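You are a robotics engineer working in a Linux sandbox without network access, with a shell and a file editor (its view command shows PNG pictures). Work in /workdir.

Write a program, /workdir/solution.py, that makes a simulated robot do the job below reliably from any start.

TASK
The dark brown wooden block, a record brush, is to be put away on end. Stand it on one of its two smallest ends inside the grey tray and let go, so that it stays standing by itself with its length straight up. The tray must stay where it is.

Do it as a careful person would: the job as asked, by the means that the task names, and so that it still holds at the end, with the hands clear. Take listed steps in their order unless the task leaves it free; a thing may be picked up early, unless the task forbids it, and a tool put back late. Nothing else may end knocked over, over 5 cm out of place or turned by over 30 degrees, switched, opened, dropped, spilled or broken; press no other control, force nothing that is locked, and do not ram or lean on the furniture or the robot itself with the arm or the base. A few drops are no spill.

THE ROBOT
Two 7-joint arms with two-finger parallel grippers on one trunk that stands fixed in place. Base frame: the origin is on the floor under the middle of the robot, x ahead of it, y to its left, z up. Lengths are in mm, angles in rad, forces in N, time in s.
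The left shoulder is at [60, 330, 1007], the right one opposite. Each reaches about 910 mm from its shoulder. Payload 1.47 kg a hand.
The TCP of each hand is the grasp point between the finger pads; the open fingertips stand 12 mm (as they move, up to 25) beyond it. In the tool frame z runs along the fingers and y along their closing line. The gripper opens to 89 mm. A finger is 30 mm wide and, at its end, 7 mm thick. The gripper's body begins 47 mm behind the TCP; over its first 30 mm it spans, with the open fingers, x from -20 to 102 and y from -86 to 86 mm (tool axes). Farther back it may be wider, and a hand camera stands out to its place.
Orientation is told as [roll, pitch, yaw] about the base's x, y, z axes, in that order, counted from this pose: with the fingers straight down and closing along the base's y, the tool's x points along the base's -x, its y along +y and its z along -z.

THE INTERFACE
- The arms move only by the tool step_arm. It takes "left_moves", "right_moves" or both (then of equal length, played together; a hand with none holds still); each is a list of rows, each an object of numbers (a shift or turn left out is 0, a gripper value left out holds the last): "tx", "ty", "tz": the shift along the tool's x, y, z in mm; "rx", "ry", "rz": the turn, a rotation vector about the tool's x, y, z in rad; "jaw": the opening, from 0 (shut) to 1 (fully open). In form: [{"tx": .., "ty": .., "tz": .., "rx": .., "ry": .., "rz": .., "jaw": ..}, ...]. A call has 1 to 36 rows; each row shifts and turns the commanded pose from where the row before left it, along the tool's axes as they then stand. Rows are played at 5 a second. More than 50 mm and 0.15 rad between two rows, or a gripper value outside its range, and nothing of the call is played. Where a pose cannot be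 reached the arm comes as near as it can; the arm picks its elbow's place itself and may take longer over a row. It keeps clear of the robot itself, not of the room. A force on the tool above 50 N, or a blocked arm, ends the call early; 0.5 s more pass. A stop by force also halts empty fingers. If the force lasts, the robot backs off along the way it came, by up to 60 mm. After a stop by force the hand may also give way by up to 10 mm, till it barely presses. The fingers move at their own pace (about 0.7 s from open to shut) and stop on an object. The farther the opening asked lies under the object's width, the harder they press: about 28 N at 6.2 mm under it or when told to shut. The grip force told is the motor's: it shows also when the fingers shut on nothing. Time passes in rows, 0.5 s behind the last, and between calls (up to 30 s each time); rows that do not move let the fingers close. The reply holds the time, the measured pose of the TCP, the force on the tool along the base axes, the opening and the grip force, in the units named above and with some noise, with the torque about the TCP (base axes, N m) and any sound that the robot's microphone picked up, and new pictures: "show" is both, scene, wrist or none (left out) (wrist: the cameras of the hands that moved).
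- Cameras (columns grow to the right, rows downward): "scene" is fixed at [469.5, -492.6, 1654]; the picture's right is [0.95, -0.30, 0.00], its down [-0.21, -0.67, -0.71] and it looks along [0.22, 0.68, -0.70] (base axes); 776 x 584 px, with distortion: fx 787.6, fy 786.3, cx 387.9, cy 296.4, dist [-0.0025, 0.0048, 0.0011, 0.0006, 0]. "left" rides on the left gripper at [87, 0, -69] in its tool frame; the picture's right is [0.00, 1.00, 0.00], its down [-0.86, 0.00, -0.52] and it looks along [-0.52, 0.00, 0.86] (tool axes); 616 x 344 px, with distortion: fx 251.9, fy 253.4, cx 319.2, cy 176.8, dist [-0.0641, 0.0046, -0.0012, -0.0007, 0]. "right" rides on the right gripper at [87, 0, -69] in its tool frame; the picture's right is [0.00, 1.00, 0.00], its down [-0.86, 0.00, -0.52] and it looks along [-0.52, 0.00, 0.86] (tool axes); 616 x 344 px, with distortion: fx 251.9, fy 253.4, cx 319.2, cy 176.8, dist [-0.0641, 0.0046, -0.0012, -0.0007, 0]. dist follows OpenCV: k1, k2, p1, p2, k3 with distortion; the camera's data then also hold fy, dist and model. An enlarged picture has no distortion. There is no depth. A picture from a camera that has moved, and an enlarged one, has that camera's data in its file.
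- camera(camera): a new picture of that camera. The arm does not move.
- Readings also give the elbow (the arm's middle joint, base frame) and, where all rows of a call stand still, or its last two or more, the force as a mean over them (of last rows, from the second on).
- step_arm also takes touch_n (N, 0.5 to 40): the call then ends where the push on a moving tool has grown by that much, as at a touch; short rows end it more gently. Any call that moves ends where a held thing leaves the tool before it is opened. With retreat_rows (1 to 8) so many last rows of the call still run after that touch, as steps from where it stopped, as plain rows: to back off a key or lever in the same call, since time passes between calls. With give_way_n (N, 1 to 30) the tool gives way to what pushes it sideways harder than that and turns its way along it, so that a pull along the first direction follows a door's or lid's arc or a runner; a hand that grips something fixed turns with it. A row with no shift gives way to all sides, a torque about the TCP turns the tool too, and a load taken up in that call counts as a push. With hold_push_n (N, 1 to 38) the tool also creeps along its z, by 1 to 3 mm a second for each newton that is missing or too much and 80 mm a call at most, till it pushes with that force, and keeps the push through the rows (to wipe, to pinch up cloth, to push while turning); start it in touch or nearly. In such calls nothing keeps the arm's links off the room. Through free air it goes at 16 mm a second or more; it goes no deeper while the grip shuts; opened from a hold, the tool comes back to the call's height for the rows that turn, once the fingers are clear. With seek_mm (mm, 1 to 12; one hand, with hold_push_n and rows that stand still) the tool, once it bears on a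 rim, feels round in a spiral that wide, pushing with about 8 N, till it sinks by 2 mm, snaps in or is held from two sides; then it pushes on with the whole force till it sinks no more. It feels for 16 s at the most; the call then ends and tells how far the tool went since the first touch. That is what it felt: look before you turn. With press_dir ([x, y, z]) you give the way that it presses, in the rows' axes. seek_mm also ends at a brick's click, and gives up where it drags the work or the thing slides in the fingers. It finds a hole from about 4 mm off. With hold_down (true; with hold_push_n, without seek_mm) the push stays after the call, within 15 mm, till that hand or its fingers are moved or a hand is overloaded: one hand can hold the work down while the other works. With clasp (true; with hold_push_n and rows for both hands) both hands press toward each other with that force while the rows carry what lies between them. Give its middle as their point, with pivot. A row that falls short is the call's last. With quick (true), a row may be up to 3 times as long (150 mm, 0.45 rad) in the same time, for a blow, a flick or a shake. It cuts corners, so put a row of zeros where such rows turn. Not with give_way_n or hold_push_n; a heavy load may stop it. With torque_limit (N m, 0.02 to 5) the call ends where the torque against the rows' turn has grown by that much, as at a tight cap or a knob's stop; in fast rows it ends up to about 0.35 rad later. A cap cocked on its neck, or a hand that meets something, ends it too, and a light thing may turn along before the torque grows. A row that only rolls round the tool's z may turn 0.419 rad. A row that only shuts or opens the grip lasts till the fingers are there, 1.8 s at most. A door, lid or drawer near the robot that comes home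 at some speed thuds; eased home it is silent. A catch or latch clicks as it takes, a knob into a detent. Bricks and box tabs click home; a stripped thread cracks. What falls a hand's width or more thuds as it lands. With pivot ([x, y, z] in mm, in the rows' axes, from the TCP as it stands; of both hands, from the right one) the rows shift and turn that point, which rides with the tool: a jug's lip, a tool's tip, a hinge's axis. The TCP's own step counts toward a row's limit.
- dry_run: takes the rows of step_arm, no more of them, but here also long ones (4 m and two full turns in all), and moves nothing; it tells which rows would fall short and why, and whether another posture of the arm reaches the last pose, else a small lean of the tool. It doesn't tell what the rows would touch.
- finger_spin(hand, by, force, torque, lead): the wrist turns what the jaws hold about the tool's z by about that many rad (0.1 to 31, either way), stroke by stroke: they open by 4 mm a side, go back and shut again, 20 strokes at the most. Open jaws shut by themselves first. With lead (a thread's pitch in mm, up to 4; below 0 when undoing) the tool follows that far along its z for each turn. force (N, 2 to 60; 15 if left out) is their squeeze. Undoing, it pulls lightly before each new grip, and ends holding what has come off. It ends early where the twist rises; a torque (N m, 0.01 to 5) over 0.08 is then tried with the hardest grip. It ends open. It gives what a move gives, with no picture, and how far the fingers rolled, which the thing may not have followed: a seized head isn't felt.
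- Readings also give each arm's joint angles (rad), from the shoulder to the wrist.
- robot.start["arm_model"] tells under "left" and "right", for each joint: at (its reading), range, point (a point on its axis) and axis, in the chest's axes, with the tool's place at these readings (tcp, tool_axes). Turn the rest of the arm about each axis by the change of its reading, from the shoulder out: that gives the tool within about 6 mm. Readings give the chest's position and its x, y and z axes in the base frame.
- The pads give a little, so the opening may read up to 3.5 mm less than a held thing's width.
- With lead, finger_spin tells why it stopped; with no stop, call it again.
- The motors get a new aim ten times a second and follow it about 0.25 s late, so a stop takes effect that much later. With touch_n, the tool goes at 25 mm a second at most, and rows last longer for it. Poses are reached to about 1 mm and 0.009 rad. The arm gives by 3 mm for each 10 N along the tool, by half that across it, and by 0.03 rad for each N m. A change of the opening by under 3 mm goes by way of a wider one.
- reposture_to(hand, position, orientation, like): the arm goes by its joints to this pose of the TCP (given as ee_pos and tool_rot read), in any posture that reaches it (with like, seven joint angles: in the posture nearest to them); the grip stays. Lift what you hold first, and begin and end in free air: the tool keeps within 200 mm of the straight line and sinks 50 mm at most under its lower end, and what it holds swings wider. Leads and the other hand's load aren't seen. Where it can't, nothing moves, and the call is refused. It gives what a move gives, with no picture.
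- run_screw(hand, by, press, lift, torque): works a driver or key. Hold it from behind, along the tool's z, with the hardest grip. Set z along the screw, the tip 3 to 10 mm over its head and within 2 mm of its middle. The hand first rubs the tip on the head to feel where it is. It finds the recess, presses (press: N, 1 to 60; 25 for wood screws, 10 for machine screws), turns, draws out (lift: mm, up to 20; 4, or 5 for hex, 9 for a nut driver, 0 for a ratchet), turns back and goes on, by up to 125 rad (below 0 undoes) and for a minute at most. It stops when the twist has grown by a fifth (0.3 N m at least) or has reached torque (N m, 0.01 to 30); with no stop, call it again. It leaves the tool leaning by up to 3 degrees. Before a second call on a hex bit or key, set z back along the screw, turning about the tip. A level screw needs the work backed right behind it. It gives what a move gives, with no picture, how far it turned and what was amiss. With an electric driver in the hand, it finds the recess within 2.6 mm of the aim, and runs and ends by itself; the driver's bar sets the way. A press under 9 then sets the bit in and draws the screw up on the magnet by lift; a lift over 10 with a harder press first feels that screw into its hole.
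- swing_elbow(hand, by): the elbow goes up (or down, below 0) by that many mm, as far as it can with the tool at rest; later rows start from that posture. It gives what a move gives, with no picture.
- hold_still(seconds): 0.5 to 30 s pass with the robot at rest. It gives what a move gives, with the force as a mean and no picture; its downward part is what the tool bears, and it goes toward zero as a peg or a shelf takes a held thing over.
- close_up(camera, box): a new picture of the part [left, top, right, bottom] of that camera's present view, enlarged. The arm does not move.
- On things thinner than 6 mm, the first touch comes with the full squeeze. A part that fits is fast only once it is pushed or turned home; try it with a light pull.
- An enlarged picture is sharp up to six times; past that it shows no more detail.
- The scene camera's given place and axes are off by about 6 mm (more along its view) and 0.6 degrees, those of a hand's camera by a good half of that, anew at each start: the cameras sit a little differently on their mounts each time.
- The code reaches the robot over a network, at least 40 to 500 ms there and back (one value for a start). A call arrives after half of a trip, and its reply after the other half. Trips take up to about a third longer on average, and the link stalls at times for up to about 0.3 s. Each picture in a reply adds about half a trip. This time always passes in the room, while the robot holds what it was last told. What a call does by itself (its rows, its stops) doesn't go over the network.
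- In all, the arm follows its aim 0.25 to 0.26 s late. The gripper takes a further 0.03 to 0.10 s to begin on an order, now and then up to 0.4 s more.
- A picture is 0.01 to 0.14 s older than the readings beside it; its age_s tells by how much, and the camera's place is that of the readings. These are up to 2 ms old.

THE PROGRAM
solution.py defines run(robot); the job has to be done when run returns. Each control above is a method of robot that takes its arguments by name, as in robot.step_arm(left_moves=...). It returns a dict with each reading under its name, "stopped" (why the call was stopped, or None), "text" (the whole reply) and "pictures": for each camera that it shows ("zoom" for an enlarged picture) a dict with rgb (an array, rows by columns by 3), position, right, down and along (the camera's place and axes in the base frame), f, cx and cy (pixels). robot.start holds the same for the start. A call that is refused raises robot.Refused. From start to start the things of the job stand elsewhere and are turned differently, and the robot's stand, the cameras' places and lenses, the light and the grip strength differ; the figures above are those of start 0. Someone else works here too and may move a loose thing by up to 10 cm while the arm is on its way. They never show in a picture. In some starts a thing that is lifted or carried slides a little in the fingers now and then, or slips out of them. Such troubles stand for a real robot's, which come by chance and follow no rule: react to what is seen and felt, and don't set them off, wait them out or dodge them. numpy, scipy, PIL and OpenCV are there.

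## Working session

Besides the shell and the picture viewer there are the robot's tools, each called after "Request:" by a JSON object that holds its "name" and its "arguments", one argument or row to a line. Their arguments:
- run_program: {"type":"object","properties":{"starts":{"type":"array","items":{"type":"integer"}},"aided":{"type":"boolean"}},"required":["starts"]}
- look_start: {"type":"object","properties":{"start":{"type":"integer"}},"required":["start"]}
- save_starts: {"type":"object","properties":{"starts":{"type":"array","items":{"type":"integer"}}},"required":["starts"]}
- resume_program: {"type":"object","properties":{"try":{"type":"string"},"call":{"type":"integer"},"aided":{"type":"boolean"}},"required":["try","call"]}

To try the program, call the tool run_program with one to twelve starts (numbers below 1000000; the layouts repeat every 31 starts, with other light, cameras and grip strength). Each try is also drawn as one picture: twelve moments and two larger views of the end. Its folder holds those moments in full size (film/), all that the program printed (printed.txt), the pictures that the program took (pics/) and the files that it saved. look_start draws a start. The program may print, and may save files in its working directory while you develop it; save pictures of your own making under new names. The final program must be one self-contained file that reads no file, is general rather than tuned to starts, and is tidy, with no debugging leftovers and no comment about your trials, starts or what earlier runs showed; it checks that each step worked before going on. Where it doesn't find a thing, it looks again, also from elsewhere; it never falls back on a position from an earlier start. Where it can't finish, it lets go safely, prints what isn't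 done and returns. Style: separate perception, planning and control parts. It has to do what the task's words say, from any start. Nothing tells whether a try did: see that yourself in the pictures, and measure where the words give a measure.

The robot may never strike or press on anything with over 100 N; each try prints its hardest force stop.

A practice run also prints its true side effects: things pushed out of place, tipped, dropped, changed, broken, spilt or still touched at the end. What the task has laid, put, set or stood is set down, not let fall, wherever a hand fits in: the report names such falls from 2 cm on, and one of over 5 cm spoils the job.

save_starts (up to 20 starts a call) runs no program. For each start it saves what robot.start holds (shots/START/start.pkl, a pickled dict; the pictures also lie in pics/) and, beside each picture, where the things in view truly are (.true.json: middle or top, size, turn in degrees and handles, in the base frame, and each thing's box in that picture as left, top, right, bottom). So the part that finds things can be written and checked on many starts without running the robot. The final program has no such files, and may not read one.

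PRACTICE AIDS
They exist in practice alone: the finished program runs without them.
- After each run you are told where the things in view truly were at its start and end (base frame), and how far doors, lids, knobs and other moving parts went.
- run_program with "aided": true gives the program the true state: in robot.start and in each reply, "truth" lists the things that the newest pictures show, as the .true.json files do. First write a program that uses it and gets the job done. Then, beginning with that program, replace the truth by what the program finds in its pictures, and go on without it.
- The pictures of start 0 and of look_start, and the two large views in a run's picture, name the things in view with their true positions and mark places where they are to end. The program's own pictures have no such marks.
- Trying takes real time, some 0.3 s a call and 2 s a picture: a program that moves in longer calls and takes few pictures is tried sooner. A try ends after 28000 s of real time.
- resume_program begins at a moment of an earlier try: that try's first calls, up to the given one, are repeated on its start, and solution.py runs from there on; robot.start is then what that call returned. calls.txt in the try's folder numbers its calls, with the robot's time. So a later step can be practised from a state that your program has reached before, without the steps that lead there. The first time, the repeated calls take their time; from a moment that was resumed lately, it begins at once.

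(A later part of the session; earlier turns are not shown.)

```bash
cd /workdir && cat src/3_perception.py
```

```text
def settled(brush, tray):
    """The pose nearest to the given one in which the brush rests flat on one of its faces."""
    axis = np.abs(brush[2, :3]).argmax()
    upward = brush[:3, axis] * np.sign(brush[2, axis])
    rotation = turn(unit(np.cross(upward, UP)) * np.arccos(min(1.0, upward[2]))) @ brush[:3, :3]
    return pose(rotation, [*brush[:2, 3], ground(tray, brush[:3, 3]) + BRUSH_HALF[axis]])


def propped(brush, tray):
    """Whether the brush is clearly tilted or raised, as when it rests on an edge or on a wall."""
    distance, angle = gap_between(brush, settled(brush, tray))
    corners = to_world(brush, BRUSH_SHAPE)
    sunk = (ground(tray, corners) - corners[:, 2]).max()
    return (angle > 0.15 or distance > 18.0) and sunk < 8.0


def resting_guesses(views, tray):
    """Poses, lying and standing, in which a brush could show as the brown patches in the views."""
    guesses = []
    for view in views:
        for pixels, (attitude, height, turns) in product(view.blobs("brush"), RESTING):
            middle, _ = level_guess(view, pixels, tray[2, 3] - TRAY_HALF[2] + height)
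            middle, yaw = level_guess(view, pixels, ground(tray, middle) + height)
            area = len(pixels) * view.mm_per_pixel(middle) ** 2
            if 400 < area < 14000 and np.linalg.norm(middle - tray[:3, 3]) < 600:
                guesses += [pose(headed(yaw + k * np.pi / 6) @ attitude, middle)
                            for k in range(turns)]
    return guesses


def propped_guesses(brush):
    """Tilted and raised poses that may look like the given flat one."""
    if abs(brush[2, 0]) > 0.7:
        return [brush @ pose(turn(0.2 * side * axis), np.zeros(3))
                for axis, side in product(np.eye(3)[1:], (-1, 1))]
    across = np.cross(UP, brush[:3, 0])
    tilts = [0.35 * across, -0.35 * across, 0.6 * brush[:3, 0], np.zeros(3)]
    return [pose(turn(tilt) @ brush[:3, :3], brush[:3, 3] + 18.0 * UP) for tilt in tilts]


def find_brush(views, tray, desk, expected=None):
    """The pose of the brush at rest, or None. A flat pose is preferred to a propped one."""
    walls = tray_walls(tray)

    def likelihood(brush):
        off_desk = ramp(desk.edge_distance(brush[None, :3, 3])[0], -20.0, -60.0)
        return agreement(views, "brush", BRUSH_SHAPE, brush, walls) - 0.3 * off_desk

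    def fits(guesses, freedoms):
        """The scores and poses of the guesses once they are fitted, best first."""
        poses = [fit_shape(views, "brush", BRUSH_SHAPE, guess, freedoms, walls)
                 for guess in guesses]
        scored = [(likelihood(brush), brush) for brush in poses
                  if any(share_shown(view, BRUSH_SHAPE, brush, walls) > 0.35 for view in views)]
        return sorted(scored, key=lambda fit: -fit[0])

    known = [] if expected is None else [expected]
    flat = fits([settled(brush, tray) for brush in known], SLIDE)
    if not flat or flat[0][0] < 0.7:
        flat = fits([brush for _, brush in flat] + resting_guesses(views, tray), SLIDE)
    if not flat:
        return None
    known = [brush for brush in known if propped(brush, tray)]
    if flat[0][0] > 0.8 and abs(flat[0][1][2, 0]) < 0.7 and not known:
        return flat[0][1]
    likely = [next((brush for _, brush in flat if (abs(brush[2, 0]) > 0.7) == standing), None)
              for standing in (False, True)]
    guesses = known + [guess for brush in likely if brush is not None
                       for guess in propped_guesses(brush)]
    options = flat[:1]
    for freedoms, starts, doubt in ((SLIDE_AND_RISE, known, 0.0), (FREE, guesses, 0.04)):
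        for score, brush in fits(starts, freedoms):
            if not propped(brush, tray):
                options.append((min(score - 0.15, 0.4), settled(brush, tray)))
            elif abs(brush[2, 0]) > 0.9:
                options.append((score, brush))
            else:
                at_wall = tray_gap(tray, to_world(brush, BRUSH_POINTS)).min() < 8.0
                options.append((score - doubt - (0.03 if at_wall else 0.15), brush))
    score, brush = max(options, key=lambda option: option[0])
    return brush if score > 0.35 else None


def pad_freedoms(tool):
    """The motions that flat pads leave a held thing: two slides and a turn in their plane."""
    across, closing, along = tool[:3, :3].T
    return np.array([[*across, 0, 0, 0], [*along, 0, 0, 0], [0, 0, 0, *closing]])


def find_held_brush(view, tool, expected):
    """The rough pose of the brush between the shut fingers, or None."""
    best, best_score = None, 0.35
    for swing, slide in product((0.0, -0.35, 0.35, -0.7, 0.7), (0.0, 20.0)):
        guess = tool @ pose(turn([0, swing, 0]), np.zeros(3)) @ expected
        brush = fit_shape([view], "brush", BRUSH_SHAPE, shifted(guess, slide * guess[:3, 0]),
                          pad_freedoms(tool), spans=(16, 10, 6, 4, 3, 3, 2, 2))
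        score = agreement([view], "brush", BRUSH_SHAPE, brush)
        if score > best_score:
            best, best_score = brush, score + 0.03
        if best_score > 0.75:
            break
    return best


def free_end_box(view, brush):
    """The part of a picture that shows the end of the brush that stands out of the fingers."""
    pixels = view.project(to_world(brush, np.maximum(CORNERS * BRUSH_HALF, [-8, -99, -99])))
    box = np.clip([pixels.min(axis=0) - 8, pixels.max(axis=0) + 8], 0, view.rgb.shape[1::-1])
    return box.astype(int).ravel().tolist()


def edge_plane(view, pixels, normals, span):
    """The normal of the plane through the camera and a straight edge of the brush, or None.

    The shiny rim makes the edge seem to jump where its backdrop changes, so the slope is taken
    only between places with a like backdrop.
    """
    offsets, clear = find_edges(view, "brush", pixels, normals, span)
    if clear.sum() < 25:
        return None
    pixels, normals, offsets = pixels[clear], normals[clear], offsets[clear]
    stations = pixels @ [-normals[0, 1], normals[0, 0]]
    backdrop = np.log(sample(view.rgb, pixels + (offsets[:, None] + 7) * normals)[:, 0] + 8)
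    i, j = np.triu_indices(len(pixels), 1)
    runs = stations[j] - stations[i]
    slopes = (offsets[j] - offsets[i]) / runs
    weights = runs ** 2 * (np.abs(backdrop[j] - backdrop[i]).max(axis=1) < 0.3)
    if weights.sum() < 0.02 * (runs ** 2).sum():
        return None
    order = np.argsort(slopes)
    slope = slopes[order][np.searchsorted(np.cumsum(weights[order]), weights.sum() / 2)]
    line = slope * stations + np.median(offsets - slope * stations)
    if np.median(np.abs(offsets - line)) > 2.5:
        return None
    return np.cross(*view.rays((pixels + line[:, None] * normals)[[0, -1]]))


def brush_axis(view, brush):
    """The direction of the brush's length, from how its long edges converge, or None."""
    points, normals = outline(view, BRUSH_SHAPE, brush, 400)
    pixels = view.project(to_world(brush, points))
    fingers = cv2.dilate(view.silhouettes(view.boxes), np.ones((15, 15), np.uint8))
    bare = (sample(fingers, pixels)[:, 0] == 0) & view.frames(to_world(brush, points))
    planes = []
    for side in (-1, 1):
        edge = bare & (side * points[:, 1] > 0) & (np.abs(points[:, 0]) < BRUSH_HALF[0] - 9)
        if edge.sum() >= 25:
            planes.append(edge_plane(view, pixels[edge], normals[edge],
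                                     4.0 / view.mm_per_pixel(brush[:3, 3])))
    if len(planes) < 2 or any(plane is None for plane in planes):
        return None
    axis = unit(np.cross(*planes))
    return axis * np.sign(axis @ brush[:3, 0])


def refine_hold(view, close_view, tool, rough, expected):
    """The held brush's pose in the tool frame; its expected slant stands unless clearly wrong."""
    axis = brush_axis(close_view, rough)
    axis, doubt = (rough[:3, 0], 0.2) if axis is None else (axis, 0.045)
    x, _, z = axis @ (tool @ expected)[:3, :3]
    swing = -np.arctan2(z, x)
    rotation = (tool @ expected)[:3, :3] @ turn([0.0, swing * (abs(swing) > doubt), 0.0])
    brush = fit_shape([view], "brush", BRUSH_SHAPE, pose(rotation, rough[:3, 3]),
                      pad_freedoms(tool)[:2], spans=(8, 6, 4, 3, 2, 2))
    return np.linalg.inv(tool) @ brush


class DeskMap:
    """The desk's top and the other things that stand on it, carved out of the pictures.

    Space counts as empty where some picture shows desk, tray or brush behind it.
    """

    CELL, CELLS, LEVELS = 8.0, 150, 13
    WALL_GAP = 62.0

    def __init__(self, tray):
        self.corner = tray[:3, 3] - [*[self.CELL * self.CELLS / 2] * 2, TRAY_HALF[2]]
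        cells = np.indices((self.CELLS, self.CELLS, self.LEVELS))
        self.voxels = self.corner + self.CELL * np.moveaxis(cells, 0, -1)
        self.empty = np.zeros(self.voxels.shape[:3], bool)
        self.votes = np.zeros((2, self.CELLS, self.CELLS))
        self.trodden = in_tray(tray, self.voxels[:, :, 0])
        self.inland = np.zeros((self.CELLS, self.CELLS))
        self.facing = self.leeway = self.room = None

    def add(self, views, tray, brush):
        """Take in more views; the tray and the brush, if that was found, are not mapped."""
        floor = self.voxels[:, :, 0]
        things = [(frame, half + 7) for frame, half in ((tray, TRAY_HALF), (brush, BRUSH_HALF))
                  if frame is not None]
        for view in views:
            known = view.silhouettes(things)
            desk = cv2.medianBlur((view.maps["desk"] > 0.5).astype(np.uint8), 5)
            clear = cv2.erode(desk | known, np.ones((3, 3), np.uint8))
            pixels = view.project(self.voxels)
            behind = sample(clear, pixels).reshape(self.empty.shape)
            self.empty |= view.frames(self.voxels) & (behind > 0)
            seen = view.sees(floor.reshape(-1, 3)).reshape(floor.shape[:2])
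            seen &= sample(known, pixels[:, :, 0]) == 0
            wooden = sample(desk, pixels[:, :, 0]) > 0
            self.votes += [seen & wooden, seen & ~wooden]
        if brush is not None:
            self.trodden |= np.linalg.norm(floor[..., :2] - brush[:2, 3], axis=-1) < BRUSH_HALF[1]
        top = self._top(in_tray(tray, floor))
        self.facing = self._facing(floor[top])
        self.inland, self.leeway = self._depth(top), self._depth(self._workspace(top))
        covered = ndimage.binary_opening(top & ~self.empty[:, :, 0], np.ones((2, 2)))
        covered &= ndimage.binary_dilation(ndimage.binary_opening(covered, np.ones((3, 3))))
        solid = np.maximum.accumulate(~self.empty[:, :, ::-1], axis=2)[:, :, ::-1]
        solid = np.pad(solid & covered[..., None], ((0, 0), (0, 0), (0, 16)))
        solid[0, 0, 0] = True
        self.room = self.CELL * (ndimage.distance_transform_edt(~solid) - 0.5)

    def _top(self, under_tray):
        """The convex outline of the wood that hangs together with the tray's place."""
        wooden, other = self.votes
        likely = self.empty[:, :, 0] & (wooden >= 3 * other)
        labels, _ = ndimage.label(ndimage.binary_opening(likely, iterations=2) | under_tray)
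        sure = ndimage.binary_opening(likely & (wooden >= 2), iterations=2)
        return self._hull(np.argwhere(sure & (labels == labels[under_tray].max()) | self.trodden))

    def _facing(self, spots):
        """The direction in which the desk faces the robot, square to the edges of its wood."""
        seen = self.votes.sum(axis=0)
        wooden = self.votes[0] / np.maximum(seen, 1)
        x, y = (ndimage.gaussian_filter(wooden, 2.5, order) for order in ((1, 0), (0, 1)))
        slopes = (x + 1j * y)[ndimage.binary_erosion(seen > 0, iterations=3)]
        heading = np.angle((np.abs(slopes) ** 2 * np.exp(4j * np.angle(slopes))).sum()) / 4
        directions = headed(heading + np.arange(4) * np.pi / 2)[:, :, 0]
        return directions[(spots @ directions.T).max(axis=0).argmin()]

    def _workspace(self, top):
        """The desk's top together with the space in front of it."""
        cells = np.argwhere(top)
        return self._hull(np.concatenate([cells, cells + self.CELLS * self.facing[:2]]))

    def _hull(self, cells):
        hull = cv2.convexHull(cells[:, ::-1].astype(np.int32))
        return cv2.fillConvexPoly(np.zeros((self.CELLS, self.CELLS), np.uint8), hull, 1) > 0

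    def _depth(self, region):
        """How far inside a region each cell lies; below zero outside."""
        return self.CELL * (ndimage.distance_transform_edt(region)
                            - ndimage.distance_transform_edt(~region))

    def _index(self, points):
        return np.moveaxis((points - self.corner) / self.CELL, -1, 0)

    def distance(self, points):
        """How far the points are from the other things."""
        return ndimage.map_coordinates(self.room, self._index(points), order=1, mode="nearest")

    def edge_distance(self, points):
        """How far inside the known part of the desk the points are."""
        return ndimage.map_coordinates(self.inland, self._index(points)[:2], order=1)

    def wall_distance(self, points):
        """How far the points are from a wall, which may stand close behind or beside the desk."""
        cells = self._index(points)[:2]
        return self.WALL_GAP + ndimage.map_coordinates(self.leeway, cells, order=1, mode="nearest")

    def ends_short_of(self, point):
        """Whether the desk is seen to end, perhaps at a wall, before it is abreast of the point."""
        offsets = self.voxels[:, :, 0] - point
        aside, ahead = offsets @ np.cross(UP, self.facing), -offsets @ self.facing
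        depth = ahead - ahead[self.inland > 0].min()
        wooden, other = self.votes[:, (np.abs(aside) < 50.0) & (depth > 30.0) & (depth < 300.0)]
        return other.sum() > 2 * wooden.sum() + 120


class Eyes:
    """Turns the robot's replies into views, and keeps what is known of the tray and the desk."""

    def __init__(self, arms):
        self.arms = arms
        self.wood = {}
        self.offsets = {camera: np.zeros(3) for camera in ("scene", *HANDS)}
        self.mounts = {}
        self.finger_views = {hand: [] for hand in HANDS}
        self.tray = None
        self.desk = None
        self.tray_range = np.inf
        self.level_range = 500.0
        self.sight_line = -UP

    def views(self, pictures, readings):
        """Views of pictures that were taken with the robot as the readings tell."""
        boxes, spheres = [], []
        for hand in HANDS:
            tool = tool_pose(readings, hand)
            boxes += [(tool @ pose(np.eye(3), middle), half + 1.0)
                      for middle, half in hand_boxes(readings[f"{hand}_grip_width"])]
            middles, radii = self.arms[hand].spheres(np.array([readings[f"{hand}_joint angles"]]))
            spheres.append((middles[0], radii + 4.0))
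        spheres = tuple(map(np.concatenate, zip(*spheres)))
        views = []
        for camera, picture in pictures.items():
            view = View(camera, picture, boxes, spheres)
            view.classify(self.wood.get(camera))
            if camera in HANDS:
                self._calibrate_hand_camera(view, readings)
            view.correct(self.offsets[camera])
            views.append(view)
        return views

    def _calibrate_hand_camera(self, view, readings):
        """Learn a hand camera's true place from its first few views of the open fingers."""
        hand, earlier = view.camera, self.finger_views[view.camera]
        tool, opening = tool_pose(readings, hand), readings[f"{hand}_grip_width"]
        mount = self.mounts.setdefault(hand, to_local(tool, view.nominal))
        view.nominal = to_world(tool, mount[None])[0]
        if len(earlier) < 3 and opening > JAW_SPAN - 2:
            earlier.append((view, tool, opening))
            self.offsets[hand] = finger_offset(earlier)

    def locate_tray(self, views):
        """Find the tray, which also tells the desk's height; False if it does not show."""
        tray = find_tray(views)
        if tray is None:
            return False
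        for view in views:
            self._calibrate_colours(view, tray)
        self.tray = fit_shape(views, "tray", TRAY_SHAPE, tray, SLIDE_AND_RISE)
        self._align_scene_camera(views)
        self.desk = DeskMap(self.tray)
        return True

    def _calibrate_colours(self, view, tray):
        """Take a camera's colour of the desk from the wood round the tray."""
        steps = np.arange(-120.0, 121.0, 8.0)
        spots = to_world(tray, np.array(list(product(steps, steps, [-TRAY_HALF[2]]))))
        spots = spots[view.sees(spots, [(tray, TRAY_HALF + [15.0, 15.0, 5.0])])]
        if len(spots) >= 60:
            self.wood[view.camera] = unshaded(sample(view.colours, view.project(spots))[:, 0])
            view.classify(self.wood[view.camera])

    def relocate_tray(self, views, boxes):
        """Find the tray again near the place that it seems to have left."""
        tray = find_shifted_tray(views, self.tray, boxes)
        if tray is not None and np.any(np.greater(gap_between(tray, self.tray), (6.0, 0.07))):
            self.tray, self.tray_range = tray, np.inf

    def track_tray(self, views, boxes=()):
        """Refine the tray's pose by near views; False if they show that it has left its place."""
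        shown = {view: share_shown(view, TRAY_SHAPE, self.tray, boxes) for view in views}
        showing = [view for view in views if shown[view] > 0.3]
        if not showing:
            return True
        view = min(showing, key=lambda view: np.linalg.norm(self.tray[:3, 3] - view.position))
        distance = np.linalg.norm(self.tray[:3, 3] - view.position)
        gauge = distance < self.level_range and shown[view] > 0.7
        tray = fit_shape([view], "tray", TRAY_SHAPE, self.tray, SLIDE_AND_RISE if gauge else SLIDE,
                         boxes, spans=(10, 6, 4, 3, 3, 2))
        if agreement([view], "tray", TRAY_SHAPE, tray, boxes) < 0.45:
            return False
        if view.camera in HANDS and distance < 1.3 * self.tray_range:
            self.tray, self.tray_range = tray, min(distance, self.tray_range)
            self.sight_line = tray[:3, 3] - view.position
            self.level_range = distance if gauge else self.level_range
            self._align_scene_camera(views)
        return gap_between(tray, self.tray)[0] < 8.0 + 0.01 * distance

    def gauge_level(self, view, brush):
        """Correct the desk's height by the size of the resting brush in a near view."""
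        distance, walls = np.linalg.norm(brush[:3, 3] - view.position), tray_walls(self.tray)
        if (distance > min(self.level_range, 200.0) or propped(brush, self.tray)
                or share_shown(view, BRUSH_SHAPE, brush, walls) < 0.8):
            return brush
        fitted = fit_shape([view], "brush", BRUSH_SHAPE, brush, SLIDE_AND_RISE, walls,
                           spans=(6, 4, 3, 3, 2, 2))
        rise = fitted[2, 3] - brush[2, 3]
        if abs(rise) > 12.0 or agreement([view], "brush", BRUSH_SHAPE, fitted, walls) < 0.75:
            return brush
        self.tray = shifted(self.tray, rise * self.sight_line / self.sight_line[2])
        self.level_range = distance
        return fitted

    def _align_scene_camera(self, views):
        """Shift the scene camera so that it shows the tray where that is known to be."""
        for view in views:
            if view.camera == "scene" and share_shown(view, TRAY_SHAPE, self.tray) > 0.6:
                tray = fit_shape([view], "tray", TRAY_SHAPE, self.tray, SLIDE)
                if agreement([view], "tray", TRAY_SHAPE, tray) > 0.5:
                    self.offsets["scene"] += view.axes @ (self.tray[:3, 3] - tray[:3, 3])
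                    view.correct(self.offsets["scene"])
```

```bash
cd /workdir && cat src/4_planning.py
```

```text
# =============================================================================================
# Planning
# =============================================================================================

HOVER = 45.0
FLOOR_GAP = 4.0
HOLDING = 2 * BRUSH_HALF[1]
NARROW = 46.0
RELEASED = 70.0
LEVEL_TOOL = np.array([[0.0, 0.0, 1.0], [0.0, -1.0, 0.0], [1.0, 0.0, 0.0]])

# The brush stands on its wood alone, so it is set down leaning a little towards its cloth side.
UPRIGHT = turn([0.0, 0.026, 0.0]) @ -np.eye(3)[::-1]

# How far the brush could slide down and still hang in the fingers; carries leave room for that.
SAG = 42.0

# Heights of the load over the desk, at the start of a carry and from halfway on, with their costs.
CARRY_HEIGHTS = {(14, 14): 0.0, (35, 85): 0.3, (85, 85): 0.9, (35, 125): 2.0, (125, 125): 2.6,
                 (165, 165): 4.0}


@dataclass
class Grasp:
    """Where a hand meets the brush, to pinch it with a hold or to press on it and draw it."""
    hand: str
    tool: np.ndarray
    opening: float
    joints: np.ndarray
    hold: np.ndarray = None
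    draw: np.ndarray = None


@dataclass
class Carry:
    """Tool poses that bring the held brush over its goal, and the tool's pose down at the goal."""
    path: np.ndarray
    goal: np.ndarray
    upright: bool


def tight(gap, ample, least):
    """A cost that grows as a gap shrinks below the ample, and is infinite below the least."""
    return np.where(gap < least, np.inf, 4.0 * ramp(gap, ample, least) ** 2)


def slanted(heading, slant):
    """Tool rotations with the fingers along a heading, slanted down, and the camera on top."""
    return headed(heading) @ turn(np.multiply.outer(slant, [0.0, 1.0, 0.0])) @ LEVEL_TOOL


def bearing(origin, points):
    """The heading from the origin to the points."""
    return np.arctan2(points[..., 1] - origin[1], points[..., 0] - origin[0])


def hand_gaps(gap, tools, openings):
    """For each tool pose with its opening, the least gap that any point of the hand leaves."""
    gaps = np.empty(len(tools))
    for opening in np.unique(openings):
        for part in np.array_split(np.flatnonzero(openings == opening), len(tools) // 1000 + 1):
            gaps[part] = gap(to_world(tools[part], hand_points(opening))).min(axis=1)
    return gaps


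def pad_contact(hold):
    """The area of a pad that lies on the held brush."""
    middle, half = hand_boxes(HOLDING)[0]
    steps = np.linspace(-1, 1, 15)
    spots = middle + half * np.array(list(product(steps, [0], steps)))
    touching = box_distance(to_local(hold, spots)[:, ::2], BRUSH_HALF[::2]) < 0
    return 4 * half[0] * half[2] * touching.mean()


def turning_path(start, end, long_way):
    """Poses from start to end that swing the fingers over and roll about them, either way round."""
    shares = np.linspace(0, 1, 19)[:, None]
    normal = np.cross(start[:3, 2], end[:3, 2])
    swing = unit(normal) * np.arctan2(np.linalg.norm(normal), start[:3, 2] @ end[:3, 2])
    roll = rotvec_of((turn(swing) @ start[:3, :3]).T @ end[:3, :3])[2]
    roll -= long_way * np.copysign(2 * np.pi, roll)
    rotations = turn(shares * swing) @ start[:3, :3] @ turn(shares * roll * UP)
    return pose(rotations, start[:3, 3] + shares * (end[:3, 3] - start[:3, 3])), abs(roll)


class Pinches:
    """The ways to pinch the brush, in a frame with x from the held end along it and z up.

    Each table gives the values of one choice and what they cost. The slant is that of the fingers
    against the brush's length, the skew their angle to it seen from above, the depth how far from
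    the end they hold, and the rise how much higher than they could.
    """

    SLANTS = {38: 0.0, 32: 0.15, 45: 0.2, 27: 0.5, 55: 1.3, 70: 1.6, 88: 1.8}
    SKEWS = {skew: (skew / 32) ** 2 for skew in range(-48, 49, 6)}
    DEPTHS = {22: 0.0, 14: 0.3, 30: 0.3, 6: 0.9, -2: 1.7, 50: 1.8}
    RISES = {0: 0.0, 6: 0.4, 12: 1.1}
    OPENINGS = {JAW_SPAN: 0.0, 72: 0.03, 60: 0.06, 52: 0.09, NARROW: 0.12}

    def __init__(self):
        tables = (self.SLANTS, self.SKEWS, self.DEPTHS, self.RISES, self.OPENINGS)
        costs = np.array(list(product(*(table.values() for table in tables)))).sum(axis=1)
        slant, skew, depth, rise, openings = np.array(list(product(*tables)), float).T
        slant, skew, side = np.radians(slant), np.radians(skew), np.copysign(1, skew)
        height = FINGER_HALF_WIDTH * np.cos(slant) + fingertip_reach(HOLDING) * np.sin(slant)
        height += FLOOR_GAP + rise - BRUSH_HALF[2]
        front = fingertip_reach(openings) * np.cos(slant) + FINGER_HALF_WIDTH * np.sin(slant)
        span = HOLDING / np.cos(skew) + (depth + front) * np.abs(np.tan(skew))
        corner = np.outer(side, [0, BRUSH_HALF[1], 0]) - [BRUSH_HALF[0], 0, 0]
        from_corner = np.einsum("nij,jn->ni", headed(skew), [depth, -side * span / 2, height])
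        tools = pose(slanted(skew, slant), corner + from_corner)
        square = pose(slanted(0 * skew, slant), np.c_[depth - BRUSH_HALF[0], 0 * depth, height])
        fits = span < openings
        gaps = np.zeros(len(tools))
        gaps[fits] = hand_gaps(lambda points: box_distance(points, BRUSH_HALF), tools[fits],
                               openings[fits])
        costs += tight(gaps, 11.0, 2.0)
        keep = np.isfinite(costs)
        self.tools, self.holds = tools[keep], np.linalg.inv(square[keep])
        self.skews, self.openings, self.costs = skew[keep], openings[keep], costs[keep]


class Planner:
    """Chooses grasps and ways within reach and clear of everything that the eyes know of."""

    def __init__(self, arms, eyes, knocks):
        self.arms, self.eyes, self.pinches = arms, eyes, Pinches()
        self.knocks = knocks  # how often each arm has met something unseen
        self.failed = []      # the tool poses of grasps that did not work

    @property
    def desk_height(self):
        return self.eyes.tray[2, 3] - TRAY_HALF[2]

    def _room_on_desk(self, points):
        return np.minimum(tray_gap(self.eyes.tray, points), self.eyes.desk.distance(points) - 4.0)

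    def room(self, points):
        """How far the points are from the tray's rim, the other things and the room's walls."""
        return np.minimum(self._room_on_desk(points), self.eyes.desk.wall_distance(points))

    def _room_over_ground(self, points):
        """The same, with the ground too, which may be passed much closer."""
        over = points[..., 2] - ground(self.eyes.tray, points)
        return np.minimum(self.room(points), 6.0 * over)

    def _reach_cost(self, hand, tools):
        return tight(self.arms[hand].slack(tools), 45.0, 3.0)

    def _posture_cost(self, hand, joints):
        """The cost of postures for links near things and for joints near their limits."""
        arm = self.arms[hand]
        middles, radii = arm.spheres(joints.reshape(-1, 7))
        gap = np.minimum(self._room_on_desk(middles), middles[..., 2] - self.desk_height)
        wrist = slice(-arm.WRIST_SPHERES, None)
        to_wall = self.eyes.desk.wall_distance(middles[:, wrist]) + 5.0
        gap[:, wrist] = np.minimum(gap[:, wrist], to_wall)
        gap -= radii
        spare = np.minimum(joints - arm.low, arm.high - joints).min(axis=-1)
        return tight(gap.min(axis=1).reshape(spare.shape), 30.0, 0.0) + tight(spare, 0.3, 0.07)

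    def cramped(self, hand):
        """Whether an arm stands so far to the side of the desk that it may be against a wall."""
        arm = self.arms[hand]
        return self.eyes.desk.ends_short_of(arm.shoulder + [0.0, 120.0 * arm.side, 0.0])

    def lookout(self, hand, point, rotation=None):
        """A tool pose from which the hand's camera has the point in view, and a posture for it."""
        arm = self.arms[hand]
        heading = bearing(arm.shoulder, point)
        if rotation is None:
            rotation = slanted(heading, np.radians(42))
        back, aside = np.array(list(product(np.arange(120, 520, 20.0), (0, -40, 40, -80, 80)))).T
        offsets = np.c_[-back, aside, 0 * back] @ headed(heading).T
        tools = pose(rotation, np.r_[point[:2], self.desk_height + 190.0] + offsets)
        joints, miss = arm.solve(tools, arm.elbow_up(tools))
        gaps = hand_gaps(self.eyes.desk.wall_distance, tools, np.full(len(tools), JAW_SPAN))
        costs = (back / 80 + np.abs(aside) / 60 + np.maximum(55.0 - gaps, 0) / 15
                 + np.minimum(self._posture_cost(hand, joints), 5.0)
                 + 20.0 * ((arm.slack(tools) < 50.0) | (miss > 2.0)))
        return tools[costs.argmin()], joints[costs.argmin()]

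    def can_glide(self, grasp, tool, joints, brush):
        """Whether the hand can go straight from where it is to above the grasp, and on down."""
        hover = shifted(grasp.tool, HOVER * UP)
        path = subdivide([tool, hover], 15.0, 0.15)
        points = to_world(path, hand_points(grasp.opening))
        gap = np.minimum(self.room(points), box_distance(to_local(brush, points), BRUSH_HALF))
        path = np.concatenate([path, grasp.tool[None]])
        postures, miss = self.arms[grasp.hand].follow(path[None], joints)
        planned = self._posture_cost(grasp.hand, grasp.joints[None])[0]
        return (gap.min() > 4.0 and miss[0] < 2.0 and gap_between(tool, hover)[1] < 0.7
                and self._posture_cost(grasp.hand, postures).max() < planned + 2.0)

    def grasp(self, brush, hands, working, tool):
        """The best grasp of the brush, or None; one that the working hand is near is preferred."""
        best, best_cost = None, np.inf
        for hand, frame in product(hands, self._pinch_frames(brush)):
            tools = frame @ self.pinches.tools
            costs = self.pinches.costs + self._reach_cost(hand, tools)
            costs[(self.pinches.skews != 0) & (frame[2, 2] < 0.7)] = np.inf
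            costs[tools[:, 2, 2] > -0.3] = np.inf
            costs += self._history_cost(hand, tools, tool if hand == working else None)
            order = np.argsort(costs)
            for batch in np.array_split(order, len(order) // 150):
                batch = batch[costs[batch] < best_cost]
                if len(batch):
                    cost, grasp = self._best_pinch(hand, frame, batch, costs[batch], best_cost)
                    if cost < best_cost:
                        best, best_cost = grasp, cost
        return best

    def _history_cost(self, hand, tools, present):
        """The cost of tool poses for a change of hand or place, and for earlier mishaps."""
        costs, failures = 2.0, np.zeros(len(tools))
        if present is not None:
            distance, angle = gap_between(shifted(tools, HOVER * UP), present)
            costs = 0.5 * ramp(angle, 0.03, 0.4) + 0.3 * ramp(distance, 3.0, 15.0)
        for failed in self.failed:
            distance, angle = gap_between(tools, failed)
            failures += ramp(distance + 50.0 * angle, 24.0, 6.0)
        return np.where(failures < 1.5, costs + 1.5 * failures + 4.0 * self.knocks[hand], np.inf)

    @staticmethod
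    def _pinch_frames(brush):
        """The brush's frames for either end and each side, as far as they suit its attitude."""
        frames = [brush @ pose(headed(end) @ turn([side * np.pi / 2, 0, 0]), np.zeros(3))
                  for end, side in product((0, np.pi), range(4))]
        return [frame for frame in frames if frame[2, 2] > 0.6 or frame[2, 0] < -0.8]

    def _best_pinch(self, hand, frame, batch, costs, bound):
        """The cheapest of a batch of pinches, with clearance and posture counted, and its cost."""
        arm, tools = self.arms[hand], frame @ self.pinches.tools[batch]
        openings, holds = self.pinches.openings[batch], self.pinches.holds[batch]
        gaps = np.min([hand_gaps(self._room_over_ground, tools, closing)
                       for closing in np.linspace(openings, HOLDING, 4)], axis=0)
        before, after = to_world(frame, BRUSH_POINTS), to_world(tools @ holds, BRUSH_POINTS)
        swept = np.minimum(self.room(after), self.room((before + after) / 2)).min(axis=1)
        present = self.room(before).min()
        costs = costs + tight(gaps, 12.0, 1.5) + tight(swept - min(present, 11.0), 0.0, -8.0)
        costs[swept < min(present - 1.0, 2.0)] = np.inf
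        top = np.argsort(costs)[:16]
        top = top[costs[top] < bound]
        if not len(top):
            return np.inf, None
        joints, miss = arm.solve(tools[top], arm.elbow_up(tools[top]))
        costs = np.where(miss < 1.5, costs[top] + self._posture_cost(hand, joints), np.inf)
        i = costs.argmin()
        return costs[i], Grasp(hand, tools[top[i]], openings[top[i]], joints[i], holds[top[i]])

    def drag(self, brush, hands, working, tool):
        """A way to draw the lying brush to a better place under shut fingertips, or None."""
        top = brush[:3, 3] + UP * (np.abs(brush[2, 1:3]) @ BRUSH_HALF[1:])
        along, slant, aside = np.array(list(product((0, -22, 22, -42, 42), (0.35, 0.55, 0.8, 1.1),
                                                    (0.0, -0.4, 0.4)))).T
        spots = top + np.outer(along, brush[:3, 0])
        tip = np.array([-FINGER_HALF_WIDTH, 0.0, fingertip_reach(0.0)])
        options = []
        for hand in hands:
            arm, draw = self.arms[hand], self._draw(hand, brush)
            rotations = slanted(bearing(arm.shoulder, spots) + aside, slant)
            tools = pose(rotations, spots - rotations @ tip)
            if draw is None or abs(brush[2, 0]) > 0.6:
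                continue
            joints, miss = arm.solve(tools, arm.elbow_up(tools))
            costs = (np.abs(along) / 40 + np.abs(aside) + np.abs(slant - 0.8)
                     + self._posture_cost(hand, joints) + np.where(miss < 1.5, 0.0, np.inf)
                     + self._history_cost(hand, tools, tool if hand == working else None))
            for place in (tools, shifted(tools, draw)):
                gaps = hand_gaps(self._room_over_ground, place, np.zeros(len(tools)))
                costs += self._reach_cost(hand, place) + tight(gaps, 8.0, 1.5)
            i = costs.argmin()
            options.append((costs[i], Grasp(hand, tools[i], NARROW, joints[i], draw=draw)))
        cost, best = min(options, key=lambda option: option[0], default=(np.inf, None))
        return best if np.isfinite(cost) else None

    def _draw(self, hand, brush):
        """The shift that brings the brush into easier reach and away from things, or None."""
        lengths, headings = np.array(list(product((18, 40, 70), np.radians(range(0, 360, 20))))).T
        draws = lengths[:, None] * headed(headings)[:, :, 0]
        ends = shifted(brush, draws)
        points, present = to_world(ends, BRUSH_POINTS), to_world(brush, BRUSH_POINTS)
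        swept = np.min([self.room(present + share * (points - present)).min(axis=1)
                        for share in np.linspace(0.2, 1.0, 9)], axis=0)
        stretch = np.linalg.norm(ends[:, :3, 3] - self.arms[hand].shoulder, axis=1)
        costs = (np.maximum(stretch - 800.0, 0) / 25 + lengths / 100
                 + tight(self.room(points).min(axis=1), 25.0, 3.0)
                 + tight(self.eyes.desk.edge_distance(points).min(axis=1), 50.0, 0.0))
        costs[swept < min(self.room(present).min(), 3.0)] = np.inf
        return draws[costs.argmin()] if np.isfinite(costs.min()) else None

    def carries(self, hand, tool, joints, hold):
        """Carries, best first: to stand the brush up if the hold allows, else to lay it down."""
        if pad_contact(hold) > 300.0 or (tool @ hold)[2, 0] < -0.7:
            yield from self._carries(hand, tool, joints, hold, *self._standing_places(hand))
        yield from self._carries(hand, tool, joints, hold, *self._lying_places(hand, tool @ hold))

    def _standing_places(self, hand):
        """Upright poses of the brush in the tray, and their costs."""
        tray = self.eyes.tray
        outward = bearing(self.arms[hand].shoulder, tray[:3, 3])
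        aside, nearer = np.array(list(product(np.radians(np.arange(-70, 71, 10)), (0, 12, 24)))).T
        spots = tray[:3, 3] - np.outer(nearer, headed(outward)[:, 0])
        spots[:, 2] = ground(tray, spots) + BRUSH_HALF[0]
        return pose(headed(outward + aside) @ UPRIGHT, spots), 0.3 * aside ** 2 + nearer / 40

    def _lying_places(self, hand, brush):
        """Poses in which the brush would lie easy to grip, and their costs."""
        steps = np.arange(-180, 181, 20.0)
        x, y, aside = np.array(list(product(steps, steps, (-0.35, 0.0, 0.35)))).T
        spots = brush[:3, 3] + np.c_[x, y, 0 * x]
        spots[:, 2] = ground(self.eyes.tray, spots) + BRUSH_HALF[2]
        goals = pose(headed(bearing(self.arms[hand].shoulder, spots) + aside), spots)
        points = to_world(goals, BRUSH_POINTS)
        regrasps = goals @ self.pinches.tools[self.pinches.costs.argmin()]
        return goals, (np.hypot(x, y) / 100 + 2 * self._reach_cost(hand, regrasps)
                       + tight(self.room(points).min(axis=1), 40.0, 12.0)
                       + tight(self.eyes.desk.edge_distance(points).min(axis=1), 50.0, 10.0))

    def _carries(self, hand, tool, joints, hold, goals, costs):
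        """The best few carries to the goals, which are poses of the brush."""
        ends = goals @ np.linalg.inv(hold)
        distance, angle = gap_between(ends, tool)
        costs = costs + self._reach_cost(hand, ends) + 0.4 * angle + distance / 300
        good = np.argsort(costs)[:60]
        costs[good] += tight(hand_gaps(self._room_over_ground, ends[good],
                                       np.full(len(good), RELEASED)), 20.0, 3.0)
        options = []
        for i, long_way in product(good[np.argsort(costs[good])][:16], (False, True)):
            path, roll = turning_path(tool, ends[i], long_way)
            if roll < 4.4 and np.isfinite(costs[i]):
                cost, path = self._lifted(path, hold)
                options.append((costs[i] + cost + 0.1 * roll,
                                Carry(path, ends[i], goals[i, 2, 0] < -0.7)))
        if not options:
            return []
        postures, miss = self.arms[hand].follow(
            np.array([[*carry.path, carry.goal] for _, carry in options]), joints)
        strain = self._posture_cost(hand, postures[:, 1:]).max(axis=1)
        costs = np.where(miss < 2.0, strain + [cost for cost, _ in options], np.inf)
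        return [options[i][1] for i in np.argsort(costs)[:6] if np.isfinite(costs[i])]

    def _lifted(self, path, hold):
        """A path raised till the hand and the brush, even if that sags, pass over everything."""
        brush, hand = to_world(path @ hold, BRUSH_POINTS), to_world(path, hand_points(HOLDING))
        lowest = np.minimum(brush[..., 2].min(axis=1), hand[..., 2].min(axis=1))
        load = np.concatenate([brush - SAG * UP, hand], axis=1)
        best_cost, best = np.inf, path
        for (first, later), cost in CARRY_HEIGHTS.items():
            if cost < best_cost:
                heights = self.desk_height + np.interp(np.linspace(0, 2, len(path)), (0, 1),
                                                       (first, later))
                lifts = np.outer(np.maximum(heights, lowest[0]) - lowest, UP)
                gaps = self.room(load + lifts[:, None]).min(axis=1)
                cost += tight(gaps.min() - min(gaps[0], 12.0), 0.0, -8.0)
                if gaps.min() > 3.0 and cost < best_cost:
                    best_cost, best = cost, shifted(path, lifts)
        return best_cost, best
```

```bash
cd /workdir && cat src/5_control.py
```

```text
# =============================================================================================
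# Control
# =============================================================================================

class Setback(Exception):
    """A step did not work; the job may go on from a fresh look."""


class Impasse(Exception):
    """The job cannot be finished."""


def rows_along(poses):
    """The rows of step_arm that lead from each pose to the next."""
    steps = np.linalg.inv(poses[:-1]) @ poses[1:]
    numbers = np.c_[steps[:, :3, 3], rotvec_of(steps[:, :3, :3])].round(5).tolist()
    return [dict(zip(("tx", "ty", "tz", "rx", "ry", "rz"), row)) for row in numbers]


def same_place(a, b):
    """Whether two poses of the brush agree, whichever end and side they count from."""
    return np.linalg.norm(a[:3, 3] - b[:3, 3]) < 8.0 and abs(a[:3, 0] @ b[:3, 0]) > np.cos(0.12)


class Body:
    """The robot's controls in terms of poses; it keeps the newest readings."""

    def __init__(self, robot):
        self.robot = robot
        self.readings = dict(robot.start)
        self.knocks = dict.fromkeys(HANDS, 0)

    def tool(self, hand):
        return tool_pose(self.readings, hand)

    def joints(self, hand):
        return np.array(self.readings[f"{hand}_joint angles"])

    def opening(self, hand):
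        return self.readings[f"{hand}_grip_width"]

    def _play(self, hand, rows, **options):
        """Play rows; the reason is returned if they were stopped."""
        for first in range(0, len(rows), 36):
            reply = self.robot.step_arm(**{f"{hand}_moves": rows[first:first + 36]}, **options)
            self.readings.update(reply)
            if reply["stopped"]:
                return reply["stopped"]
        return None

    def _rows(self, hand, poses, step, angle):
        tool = self.tool(hand)
        return rows_along(np.concatenate([tool[None], subdivide([tool, *poses], step, angle)]))

    def can_follow(self, hand, poses):
        """Whether the arm, by its own account, would reach all of the poses."""
        rows = self._rows(hand, poses, 150.0, 0.45)
        return "fall short" not in self.robot.dry_run(**{f"{hand}_moves": rows})["text"]

    def move(self, hand, poses, step=20.0):
        """Go through the poses and come to rest at the last."""
        stopped = self._play(hand, self._rows(hand, poses, step, 0.14) + [{"tz": 0.0}] * 2)
        if stopped:
            self.knocks[hand] += "left the tool" not in stopped
            raise Setback(f"a move was {stopped}")
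        if gap_between(self.tool(hand), poses[-1])[0] > 8.0:
            raise Setback("the arm fell short of a pose")

    def feel_along(self, hand, poses, step, force=3.0):
        """Go through the poses in short steps; True if a touch ended the way."""
        stopped = self._play(hand, self._rows(hand, poses, step, 0.05), touch_n=force)
        self.knocks[hand] += "blocked" in (stopped or "")
        return stopped is not None

    def wipe(self, hand, offset, push=4.0):
        """Shift the hand by a level offset while it keeps pressing down."""
        tool = self.tool(hand)
        rows = [{"tz": 0.0}] * 3 + self._rows(hand, [shifted(tool, offset)], 4.0, 0.05)
        self._play(hand, rows, hold_push_n=push, press_dir=(-UP @ tool[:3, :3]).tolist())

    def set_jaws(self, hand, opening):
        """Open or shut the fingers gently."""
        start, end = max(self.opening(hand), HOLDING), max(opening, HOLDING - 8.0)
        stages = np.linspace(start, end, int(abs(end - start) / 8.0) + 2)[1:]
        rows = [{"jaw": min(1.0, width / JAW_SPAN)} for width in (*stages, opening)]
        self._play(hand, rows + [{"tz": 0.0}])

    def reposture(self, hand, tool, joints):
        """Go through free air to a tool pose, in about the given posture."""
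        orientation = Rotation.from_matrix(tool[:3, :3] @ TOOL_AT_ZERO).as_euler("xyz")
        reply = self.robot.reposture_to(hand=hand, position=tool[:3, 3].tolist(),
                                        orientation=orientation.tolist(), like=joints.tolist())
        self.readings.update(reply)
        if reply["stopped"]:
            self.knocks[hand] += 1
            raise Setback(f"a change of posture was {reply['stopped']}")
        self.move(hand, [tool])

    def pictures(self, cameras):
        return {camera: self.robot.camera(camera=camera)["pictures"][camera] for camera in cameras}

    def close_up(self, camera, box):
        return {camera: self.robot.close_up(camera=camera, box=box)["pictures"]["zoom"]}


class Job:
    """Finds the brush, picks it up, stands it in the tray and checks each of these steps."""

    ATTEMPTS = 25
    KNOCKS = 3

    def __init__(self, robot):
        self.robot, self.body = robot, Body(robot)
        self.arms = {hand: ArmModel(robot.start, hand) for hand in HANDS}
        self.eyes = Eyes(self.arms)
        self.planner = Planner(self.arms, self.eyes, self.body.knocks)
        self.hands = []    # the hands that stand free to work at the tray
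        self.hand = None   # the one that is at work
        self.brush = None  # the brush's pose when it was last seen at rest
        self.hold = None   # its pose in the tool frame while it is held
        self.trail = []    # the way that it has been carried since it last had support

    def do(self):
        """Return once the brush is seen to stand in the tray, with the hand clear of it."""
        self.survey()
        for attempt in range(self.ATTEMPTS):
            try:
                if attempt > 0:
                    self.let_go()
                    self.find_brush(everywhere=True)
                self.pick_up()
                if self.put_down():
                    self.let_go()
                    if self.stands_in_tray():
                        return
            except (Setback, self.robot.Refused) as setback:
                if sum(self.body.knocks.values()) >= self.KNOCKS:
                    raise Impasse("something unseen is in the arm's way") from setback
                print(f"Trying again: {setback}")
        raise Impasse("it did not work in many attempts")

    # ----- looking -----

    def look(self, cameras):
        """New views from the cameras; they also serve to keep track of the tray."""
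        views = self.eyes.views(self.body.pictures(cameras), self.body.readings)
        load = [] if self.hold is None else [(self.body.tool(self.hand) @ self.hold, BRUSH_HALF)]
        if self.eyes.tray is not None and not self.eyes.track_tray(views, load):
            others = [camera for camera in ("scene", *self.hands) if camera not in cameras]
            more = self.eyes.views(self.body.pictures(others), self.body.readings)
            self.eyes.relocate_tray(views + more, load)
        return views

    def survey(self):
        """Find the tray, the hands that stand free to work at it, the brush and the clutter."""
        views = self.eyes.views(self.robot.start["pictures"], self.body.readings)
        for pan in (0.0, 0.4, -0.8, None):
            if self.eyes.locate_tray(views):
                break
            if pan is None:
                raise Impasse("the tray was not found")
            for hand in HANDS:
                tool = self.body.tool(hand)
                self.body.move(hand, [pose(headed(pan) @ tool[:3, :3], tool[:3, 3] + 25.0 * UP)])
            views = self.look(("scene", *HANDS))
        for hand in HANDS:
            ends = np.array([self.body.tool(hand)[:3, 3], self.eyes.tray[:3, 3]])
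            if np.ptp(bearing(self.arms[hand].shoulder, ends)) < np.radians(50):
                self.hands.append(hand)
        self.hands = self.hands or [self.nearest_hand(self.eyes.tray[:3, 3], HANDS)]
        views = [view for view in views if view.camera in ("scene", *self.hands)]
        self.brush = find_brush(views, self.eyes.tray, self.eyes.desk)
        self.eyes.desk.add(views, self.eyes.tray, self.brush)
        self.hands = [hand for hand in self.hands if not self.planner.cramped(hand)] or self.hands
        if self.brush is None:
            self.search()

    def find_brush(self, everywhere=False):
        """Find the brush anew: with the working hand's camera, with all, or from elsewhere."""
        if self.hand is not None and not everywhere:
            views = self.look([self.hand])
            brush = find_brush(views, self.eyes.tray, self.eyes.desk, self.brush)
            if brush is not None:
                self.brush = self.eyes.gauge_level(views[0], brush)
                return
        if not self.spot_brush():
            self.search()

    def spot_brush(self):
        """Look for the brush with all cameras, and bring the map of the desk up to date."""
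        views = self.look(("scene", *self.hands))
        brush = find_brush(views, self.eyes.tray, self.eyes.desk, self.brush)
        self.eyes.desk.add(views, self.eyes.tray, brush)
        if brush is not None:
            self.brush = brush
        return brush is not None

    def search(self):
        """Look down on the brush's last place and on places all round the tray."""
        around = [[0, 0, 0], [0, -200, 0], [0, 200, 0], [200, 0, 0], [-200, 0, 0]]
        places = [] if self.brush is None else [self.brush[:3, 3]]
        for place in places + list(to_world(self.eyes.tray, np.array(around, float))):
            hand = self.nearest_hand(place, self.hands)
            self.take_over(hand, *self.planner.lookout(hand, place))
            if self.spot_brush():
                return
        raise Impasse("the brush was not found")

    def holding(self):
        return self.hold is not None and self.body.opening(self.hand) > HOLDING - 10.0

    def hold_has_changed(self, cameras=()):
        """See how the brush sits in the fingers now; True if it has slid or turned there."""
        if not self.holding():
            raise Setback("the brush has slipped out of the hand")
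        tool, view = self.body.tool(self.hand), self.look([self.hand, *cameras])[0]
        rough = find_held_brush(view, tool, self.hold)
        if rough is None:
            return False
        picture = self.body.close_up(self.hand, free_end_box(view, rough))
        close_view = self.eyes.views(picture, self.body.readings)[0]
        earlier, self.hold = self.hold, refine_hold(view, close_view, tool, rough, self.hold)
        distance, angle = gap_between(earlier, self.hold)
        return distance > 10.0 or angle > 0.01

    def stands_in_tray(self):
        """Look whether the brush stands straight up within the tray's walls."""
        self.find_brush(everywhere=True)
        corners = to_world(self.brush, CORNERS * BRUSH_HALF)
        return abs(self.brush[2, 0]) > 0.995 and in_tray(self.eyes.tray, corners, TRAY_WALL).all()

    # ----- getting into place -----

    def nearest_hand(self, point, hands):
        """Of the hands that have met the fewest obstacles, the one whose shoulder is nearest."""
        return min(hands, key=lambda hand: (self.body.knocks[hand],
                                            np.linalg.norm(point - self.arms[hand].shoulder)))

    def rise(self, hand):
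        """Bring a hand up to where it can swing freely."""
        tool = self.body.tool(hand)
        rise = self.planner.desk_height + 190.0 - tool[2, 3]
        if rise > 10.0:
            inward = -headed(bearing(self.arms[hand].shoulder, tool[:3, 3]))[:, 0]
            self.body.move(hand, [shifted(tool, min(rise, HOVER) * UP),
                                  shifted(tool, rise * UP + 40.0 * inward)], step=30.0)

    def park(self, hand):
        """Rest a hand in front of its own shoulder, its camera turned towards the tray."""
        arm, start = self.arms[hand], tool_pose(self.robot.start, hand)
        ahead = headed(-0.17 * arm.side)[:2, 0]
        place = np.r_[arm.shoulder[:2] + 320.0 * ahead, self.planner.desk_height + 280.0]
        tool = pose(headed(bearing(place, self.eyes.tray[:3, 3]) / 2) @ start[:3, :3], place)
        if gap_between(self.body.tool(hand), tool)[0] > 20.0:
            self.rise(hand)
            joints, _ = arm.solve(tool[None], self.robot.start[f"{hand}_joint angles"])
            self.body.reposture(hand, tool, joints[0])

    def take_over(self, hand, tool, joints):
        """Make this the working hand and bring it to a high pose, the other out of its way."""
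        for other in self.hands:
            if other != hand:
                self.park(other)
        self.hand = hand
        self.rise(hand)
        self.body.reposture(hand, tool, joints)

    # ----- picking up -----

    def pick_up(self):
        """Close in on the brush, looking and planning anew after every move, and grip it."""
        for _ in range(12):
            grasp = self.choose_grasp()
            try:
                if not self.hover_over(grasp):
                    continue
                if grasp.draw is not None:
                    self.drag(grasp)
                elif self.straddle(grasp):
                    return self.pinch(grasp)
            except (Setback, self.robot.Refused):
                self.planner.failed.append(grasp.tool)
                raise
        raise Setback("the hand did not get round the brush")

    def choose_grasp(self):
        """The best pinch, else a way to draw the brush nearer, else the same after another look."""
        for _ in range(3):
            scene = self.brush, self.hands, self.hand, self.body.tool(self.hand or self.hands[0])
            grasp = self.planner.grasp(*scene) or self.planner.drag(*scene)
            if grasp is not None:
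                return grasp
            self.search()
        raise Impasse("it lies where no hand can get at it")

    def hover_over(self, grasp):
        """Go towards the place over a grasp; True if the last look was taken from about there."""
        tool, hover = self.body.tool(grasp.hand), shifted(grasp.tool, HOVER * UP)
        if grasp.hand != self.hand or not self.planner.can_glide(
                grasp, tool, self.body.joints(self.hand), self.brush):
            lookout, joints = self.planner.lookout(grasp.hand, hover[:3, 3], hover[:3, :3])
            if np.all(np.less(gap_between(tool, lookout), (15.0, 0.05))):
                self.planner.failed.append(grasp.tool)
            self.take_over(grasp.hand, lookout, joints)
            self.find_brush(everywhere=True)
            return False
        if abs(self.body.opening(self.hand) - grasp.opening) > 2.0:
            self.body.set_jaws(self.hand, grasp.opening)
        if self.body.feel_along(self.hand, [hover], 5.0, force=5.0):
            self.body.move(self.hand, [tool], step=10.0)
            raise Setback("the arm met something on its way to the brush")
        self.body.move(self.hand, [hover])
        distance, angle = gap_between(tool, hover)
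        if distance > 12.0 or angle > 0.15:
            self.find_brush()
            return False
        return True

    def drag(self, grasp):
        """Press the shut fingertips lightly on the brush and draw it along."""
        before = self.brush
        self.body.set_jaws(self.hand, 0.0)
        touched = self.body.feel_along(self.hand, [shifted(grasp.tool, -9.0 * UP)], 2.0)
        tool = self.body.tool(self.hand)
        if touched and tool[2, 3] - grasp.tool[2, 3] < 9.0:
            self.body.wipe(self.hand, grasp.draw)
            self.brush = shifted(before, grasp.draw)
        tool = self.body.tool(self.hand)
        rise = HOVER + max(0.0, grasp.tool[2, 3] - tool[2, 3])
        self.body.move(self.hand, [shifted(tool, rise * UP)], step=10.0)
        self.body.set_jaws(self.hand, JAW_SPAN)
        self.find_brush()
        if same_place(self.brush, before):
            self.planner.failed.append(grasp.tool)

    def straddle(self, grasp):
        """Lower the fingers round the brush; False if it turns out not to lie between them."""
        touched = self.body.feel_along(self.hand, [grasp.tool], 3.0)
        tool = self.body.tool(self.hand)
        if not touched or tool[2, 3] - grasp.tool[2, 3] < 9.0:
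            self.body.move(self.hand, [shifted(tool, FLOOR_GAP * UP) if touched else grasp.tool])
            seen = find_brush(self.look([self.hand]), self.eyes.tray, self.eyes.desk, self.brush)
            if seen is None or same_place(seen, self.brush):
                return True
        self.planner.failed.append(grasp.tool)
        self.body.move(self.hand, [shifted(grasp.tool, HOVER * UP)], step=10.0)
        self.find_brush()
        return False

    def pinch(self, grasp):
        """Shut the fingers, and check by their opening that they hold the brush."""
        self.body.set_jaws(self.hand, 0.0)
        width = self.body.opening(self.hand)
        if not HOLDING - 7.0 < width < HOLDING + 4.0:
            self.body.set_jaws(self.hand, grasp.opening)
            raise Setback(f"the fingers stopped {width:.0f} mm apart, not flat on the brush")
        self.hold, self.trail = grasp.hold, []

    # ----- putting down -----

    def put_down(self):
        """Stand the brush in the tray, or else lay it down for a better grip; True if it stands."""
        for _ in range(10):
            carry = self.choose_carry()
            if self.carry_along(carry) and self.lower():
                return carry.upright
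        raise Setback("the brush does not keep still in the fingers")

    def choose_carry(self):
        """The best planned carry that the arm can follow."""
        for carry in self.planner.carries(self.hand, self.body.tool(self.hand),
                                          self.body.joints(self.hand), self.hold):
            if self.body.can_follow(self.hand, [*carry.path, carry.goal]):
                return carry
        raise Setback("no way was found to carry the brush")

    def carry_along(self, carry):
        """Lift the brush and bring it over its goal; False if the brush or the tray has shifted."""
        tray = self.eyes.tray
        for leg in (carry.path[:1], carry.path[1:]):
            tool = self.body.tool(self.hand)
            distance, angle = gap_between(tool, leg[-1])
            if distance > 2.0 or angle > 0.015:
                self.trail = [*(self.trail or [shifted(tool, -10.0 * UP)]), *leg]
                self.body.move(self.hand, leg)
                if self.hold_has_changed(["scene"]) or gap_between(tray, self.eyes.tray)[0] > 12.0:
                    return False
        return True

    def lower(self):
        """Bring the held brush down till something bears it; False if that comes amiss."""
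        tool = self.body.tool(self.hand)
        corners = to_world(tool @ self.hold, CORNERS * BRUSH_HALF)
        drop = (corners[:, 2] - ground(self.eyes.tray, corners)).min()
        near, beyond = shifted(tool, (8.0 - drop) * UP), shifted(tool, (-20.0 - drop) * UP)
        touched = drop > 12.0 and self.body.feel_along(self.hand, [near], 4.0)
        if not (touched or self.body.feel_along(self.hand, [beyond], 1.0)):
            raise Setback("the brush met no support")
        early = self.body.tool(self.hand)[2, 3] - (tool[2, 3] - drop)
        if self.hold_has_changed() or early > 18.0:
            return False
        self.trail = []
        return True

    def let_go(self):
        """Open the fingers and draw the hand back and up; a load goes back to its support first."""
        if self.hand is None:
            return
        if self.holding():
            if self.trail:
                self.body.feel_along(self.hand, self.trail[::-1], 3.0)
            self.brush = self.body.tool(self.hand) @ self.hold
            self.body.set_jaws(self.hand, RELEASED)
        self.hold, tool = None, self.body.tool(self.hand)
        if tool[2, 3] < self.planner.desk_height + 140.0:
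            back = shifted(tool, -60.0 * tool[:3, 2])
            self.body.move(self.hand, [back, shifted(back, 35.0 * (UP - tool[:3, 2]))], step=12.0)
        if self.body.opening(self.hand) < HOLDING:
            self.body.set_jaws(self.hand, JAW_SPAN)


def run(robot):
    """Do the job, or else let go safely and tell what is not done."""
    job = Job(robot)
    try:
        job.do()
        print("Done: the brush stands on end in the tray.")
    except (Impasse, Setback, robot.Refused) as reason:
        print(f"Not done: the brush does not stand in the tray, because {reason}.")
        try:
            job.let_go()
        except (Setback, robot.Refused) as trouble:
            print(f"The hand could not be drawn clear: {trouble}")
```

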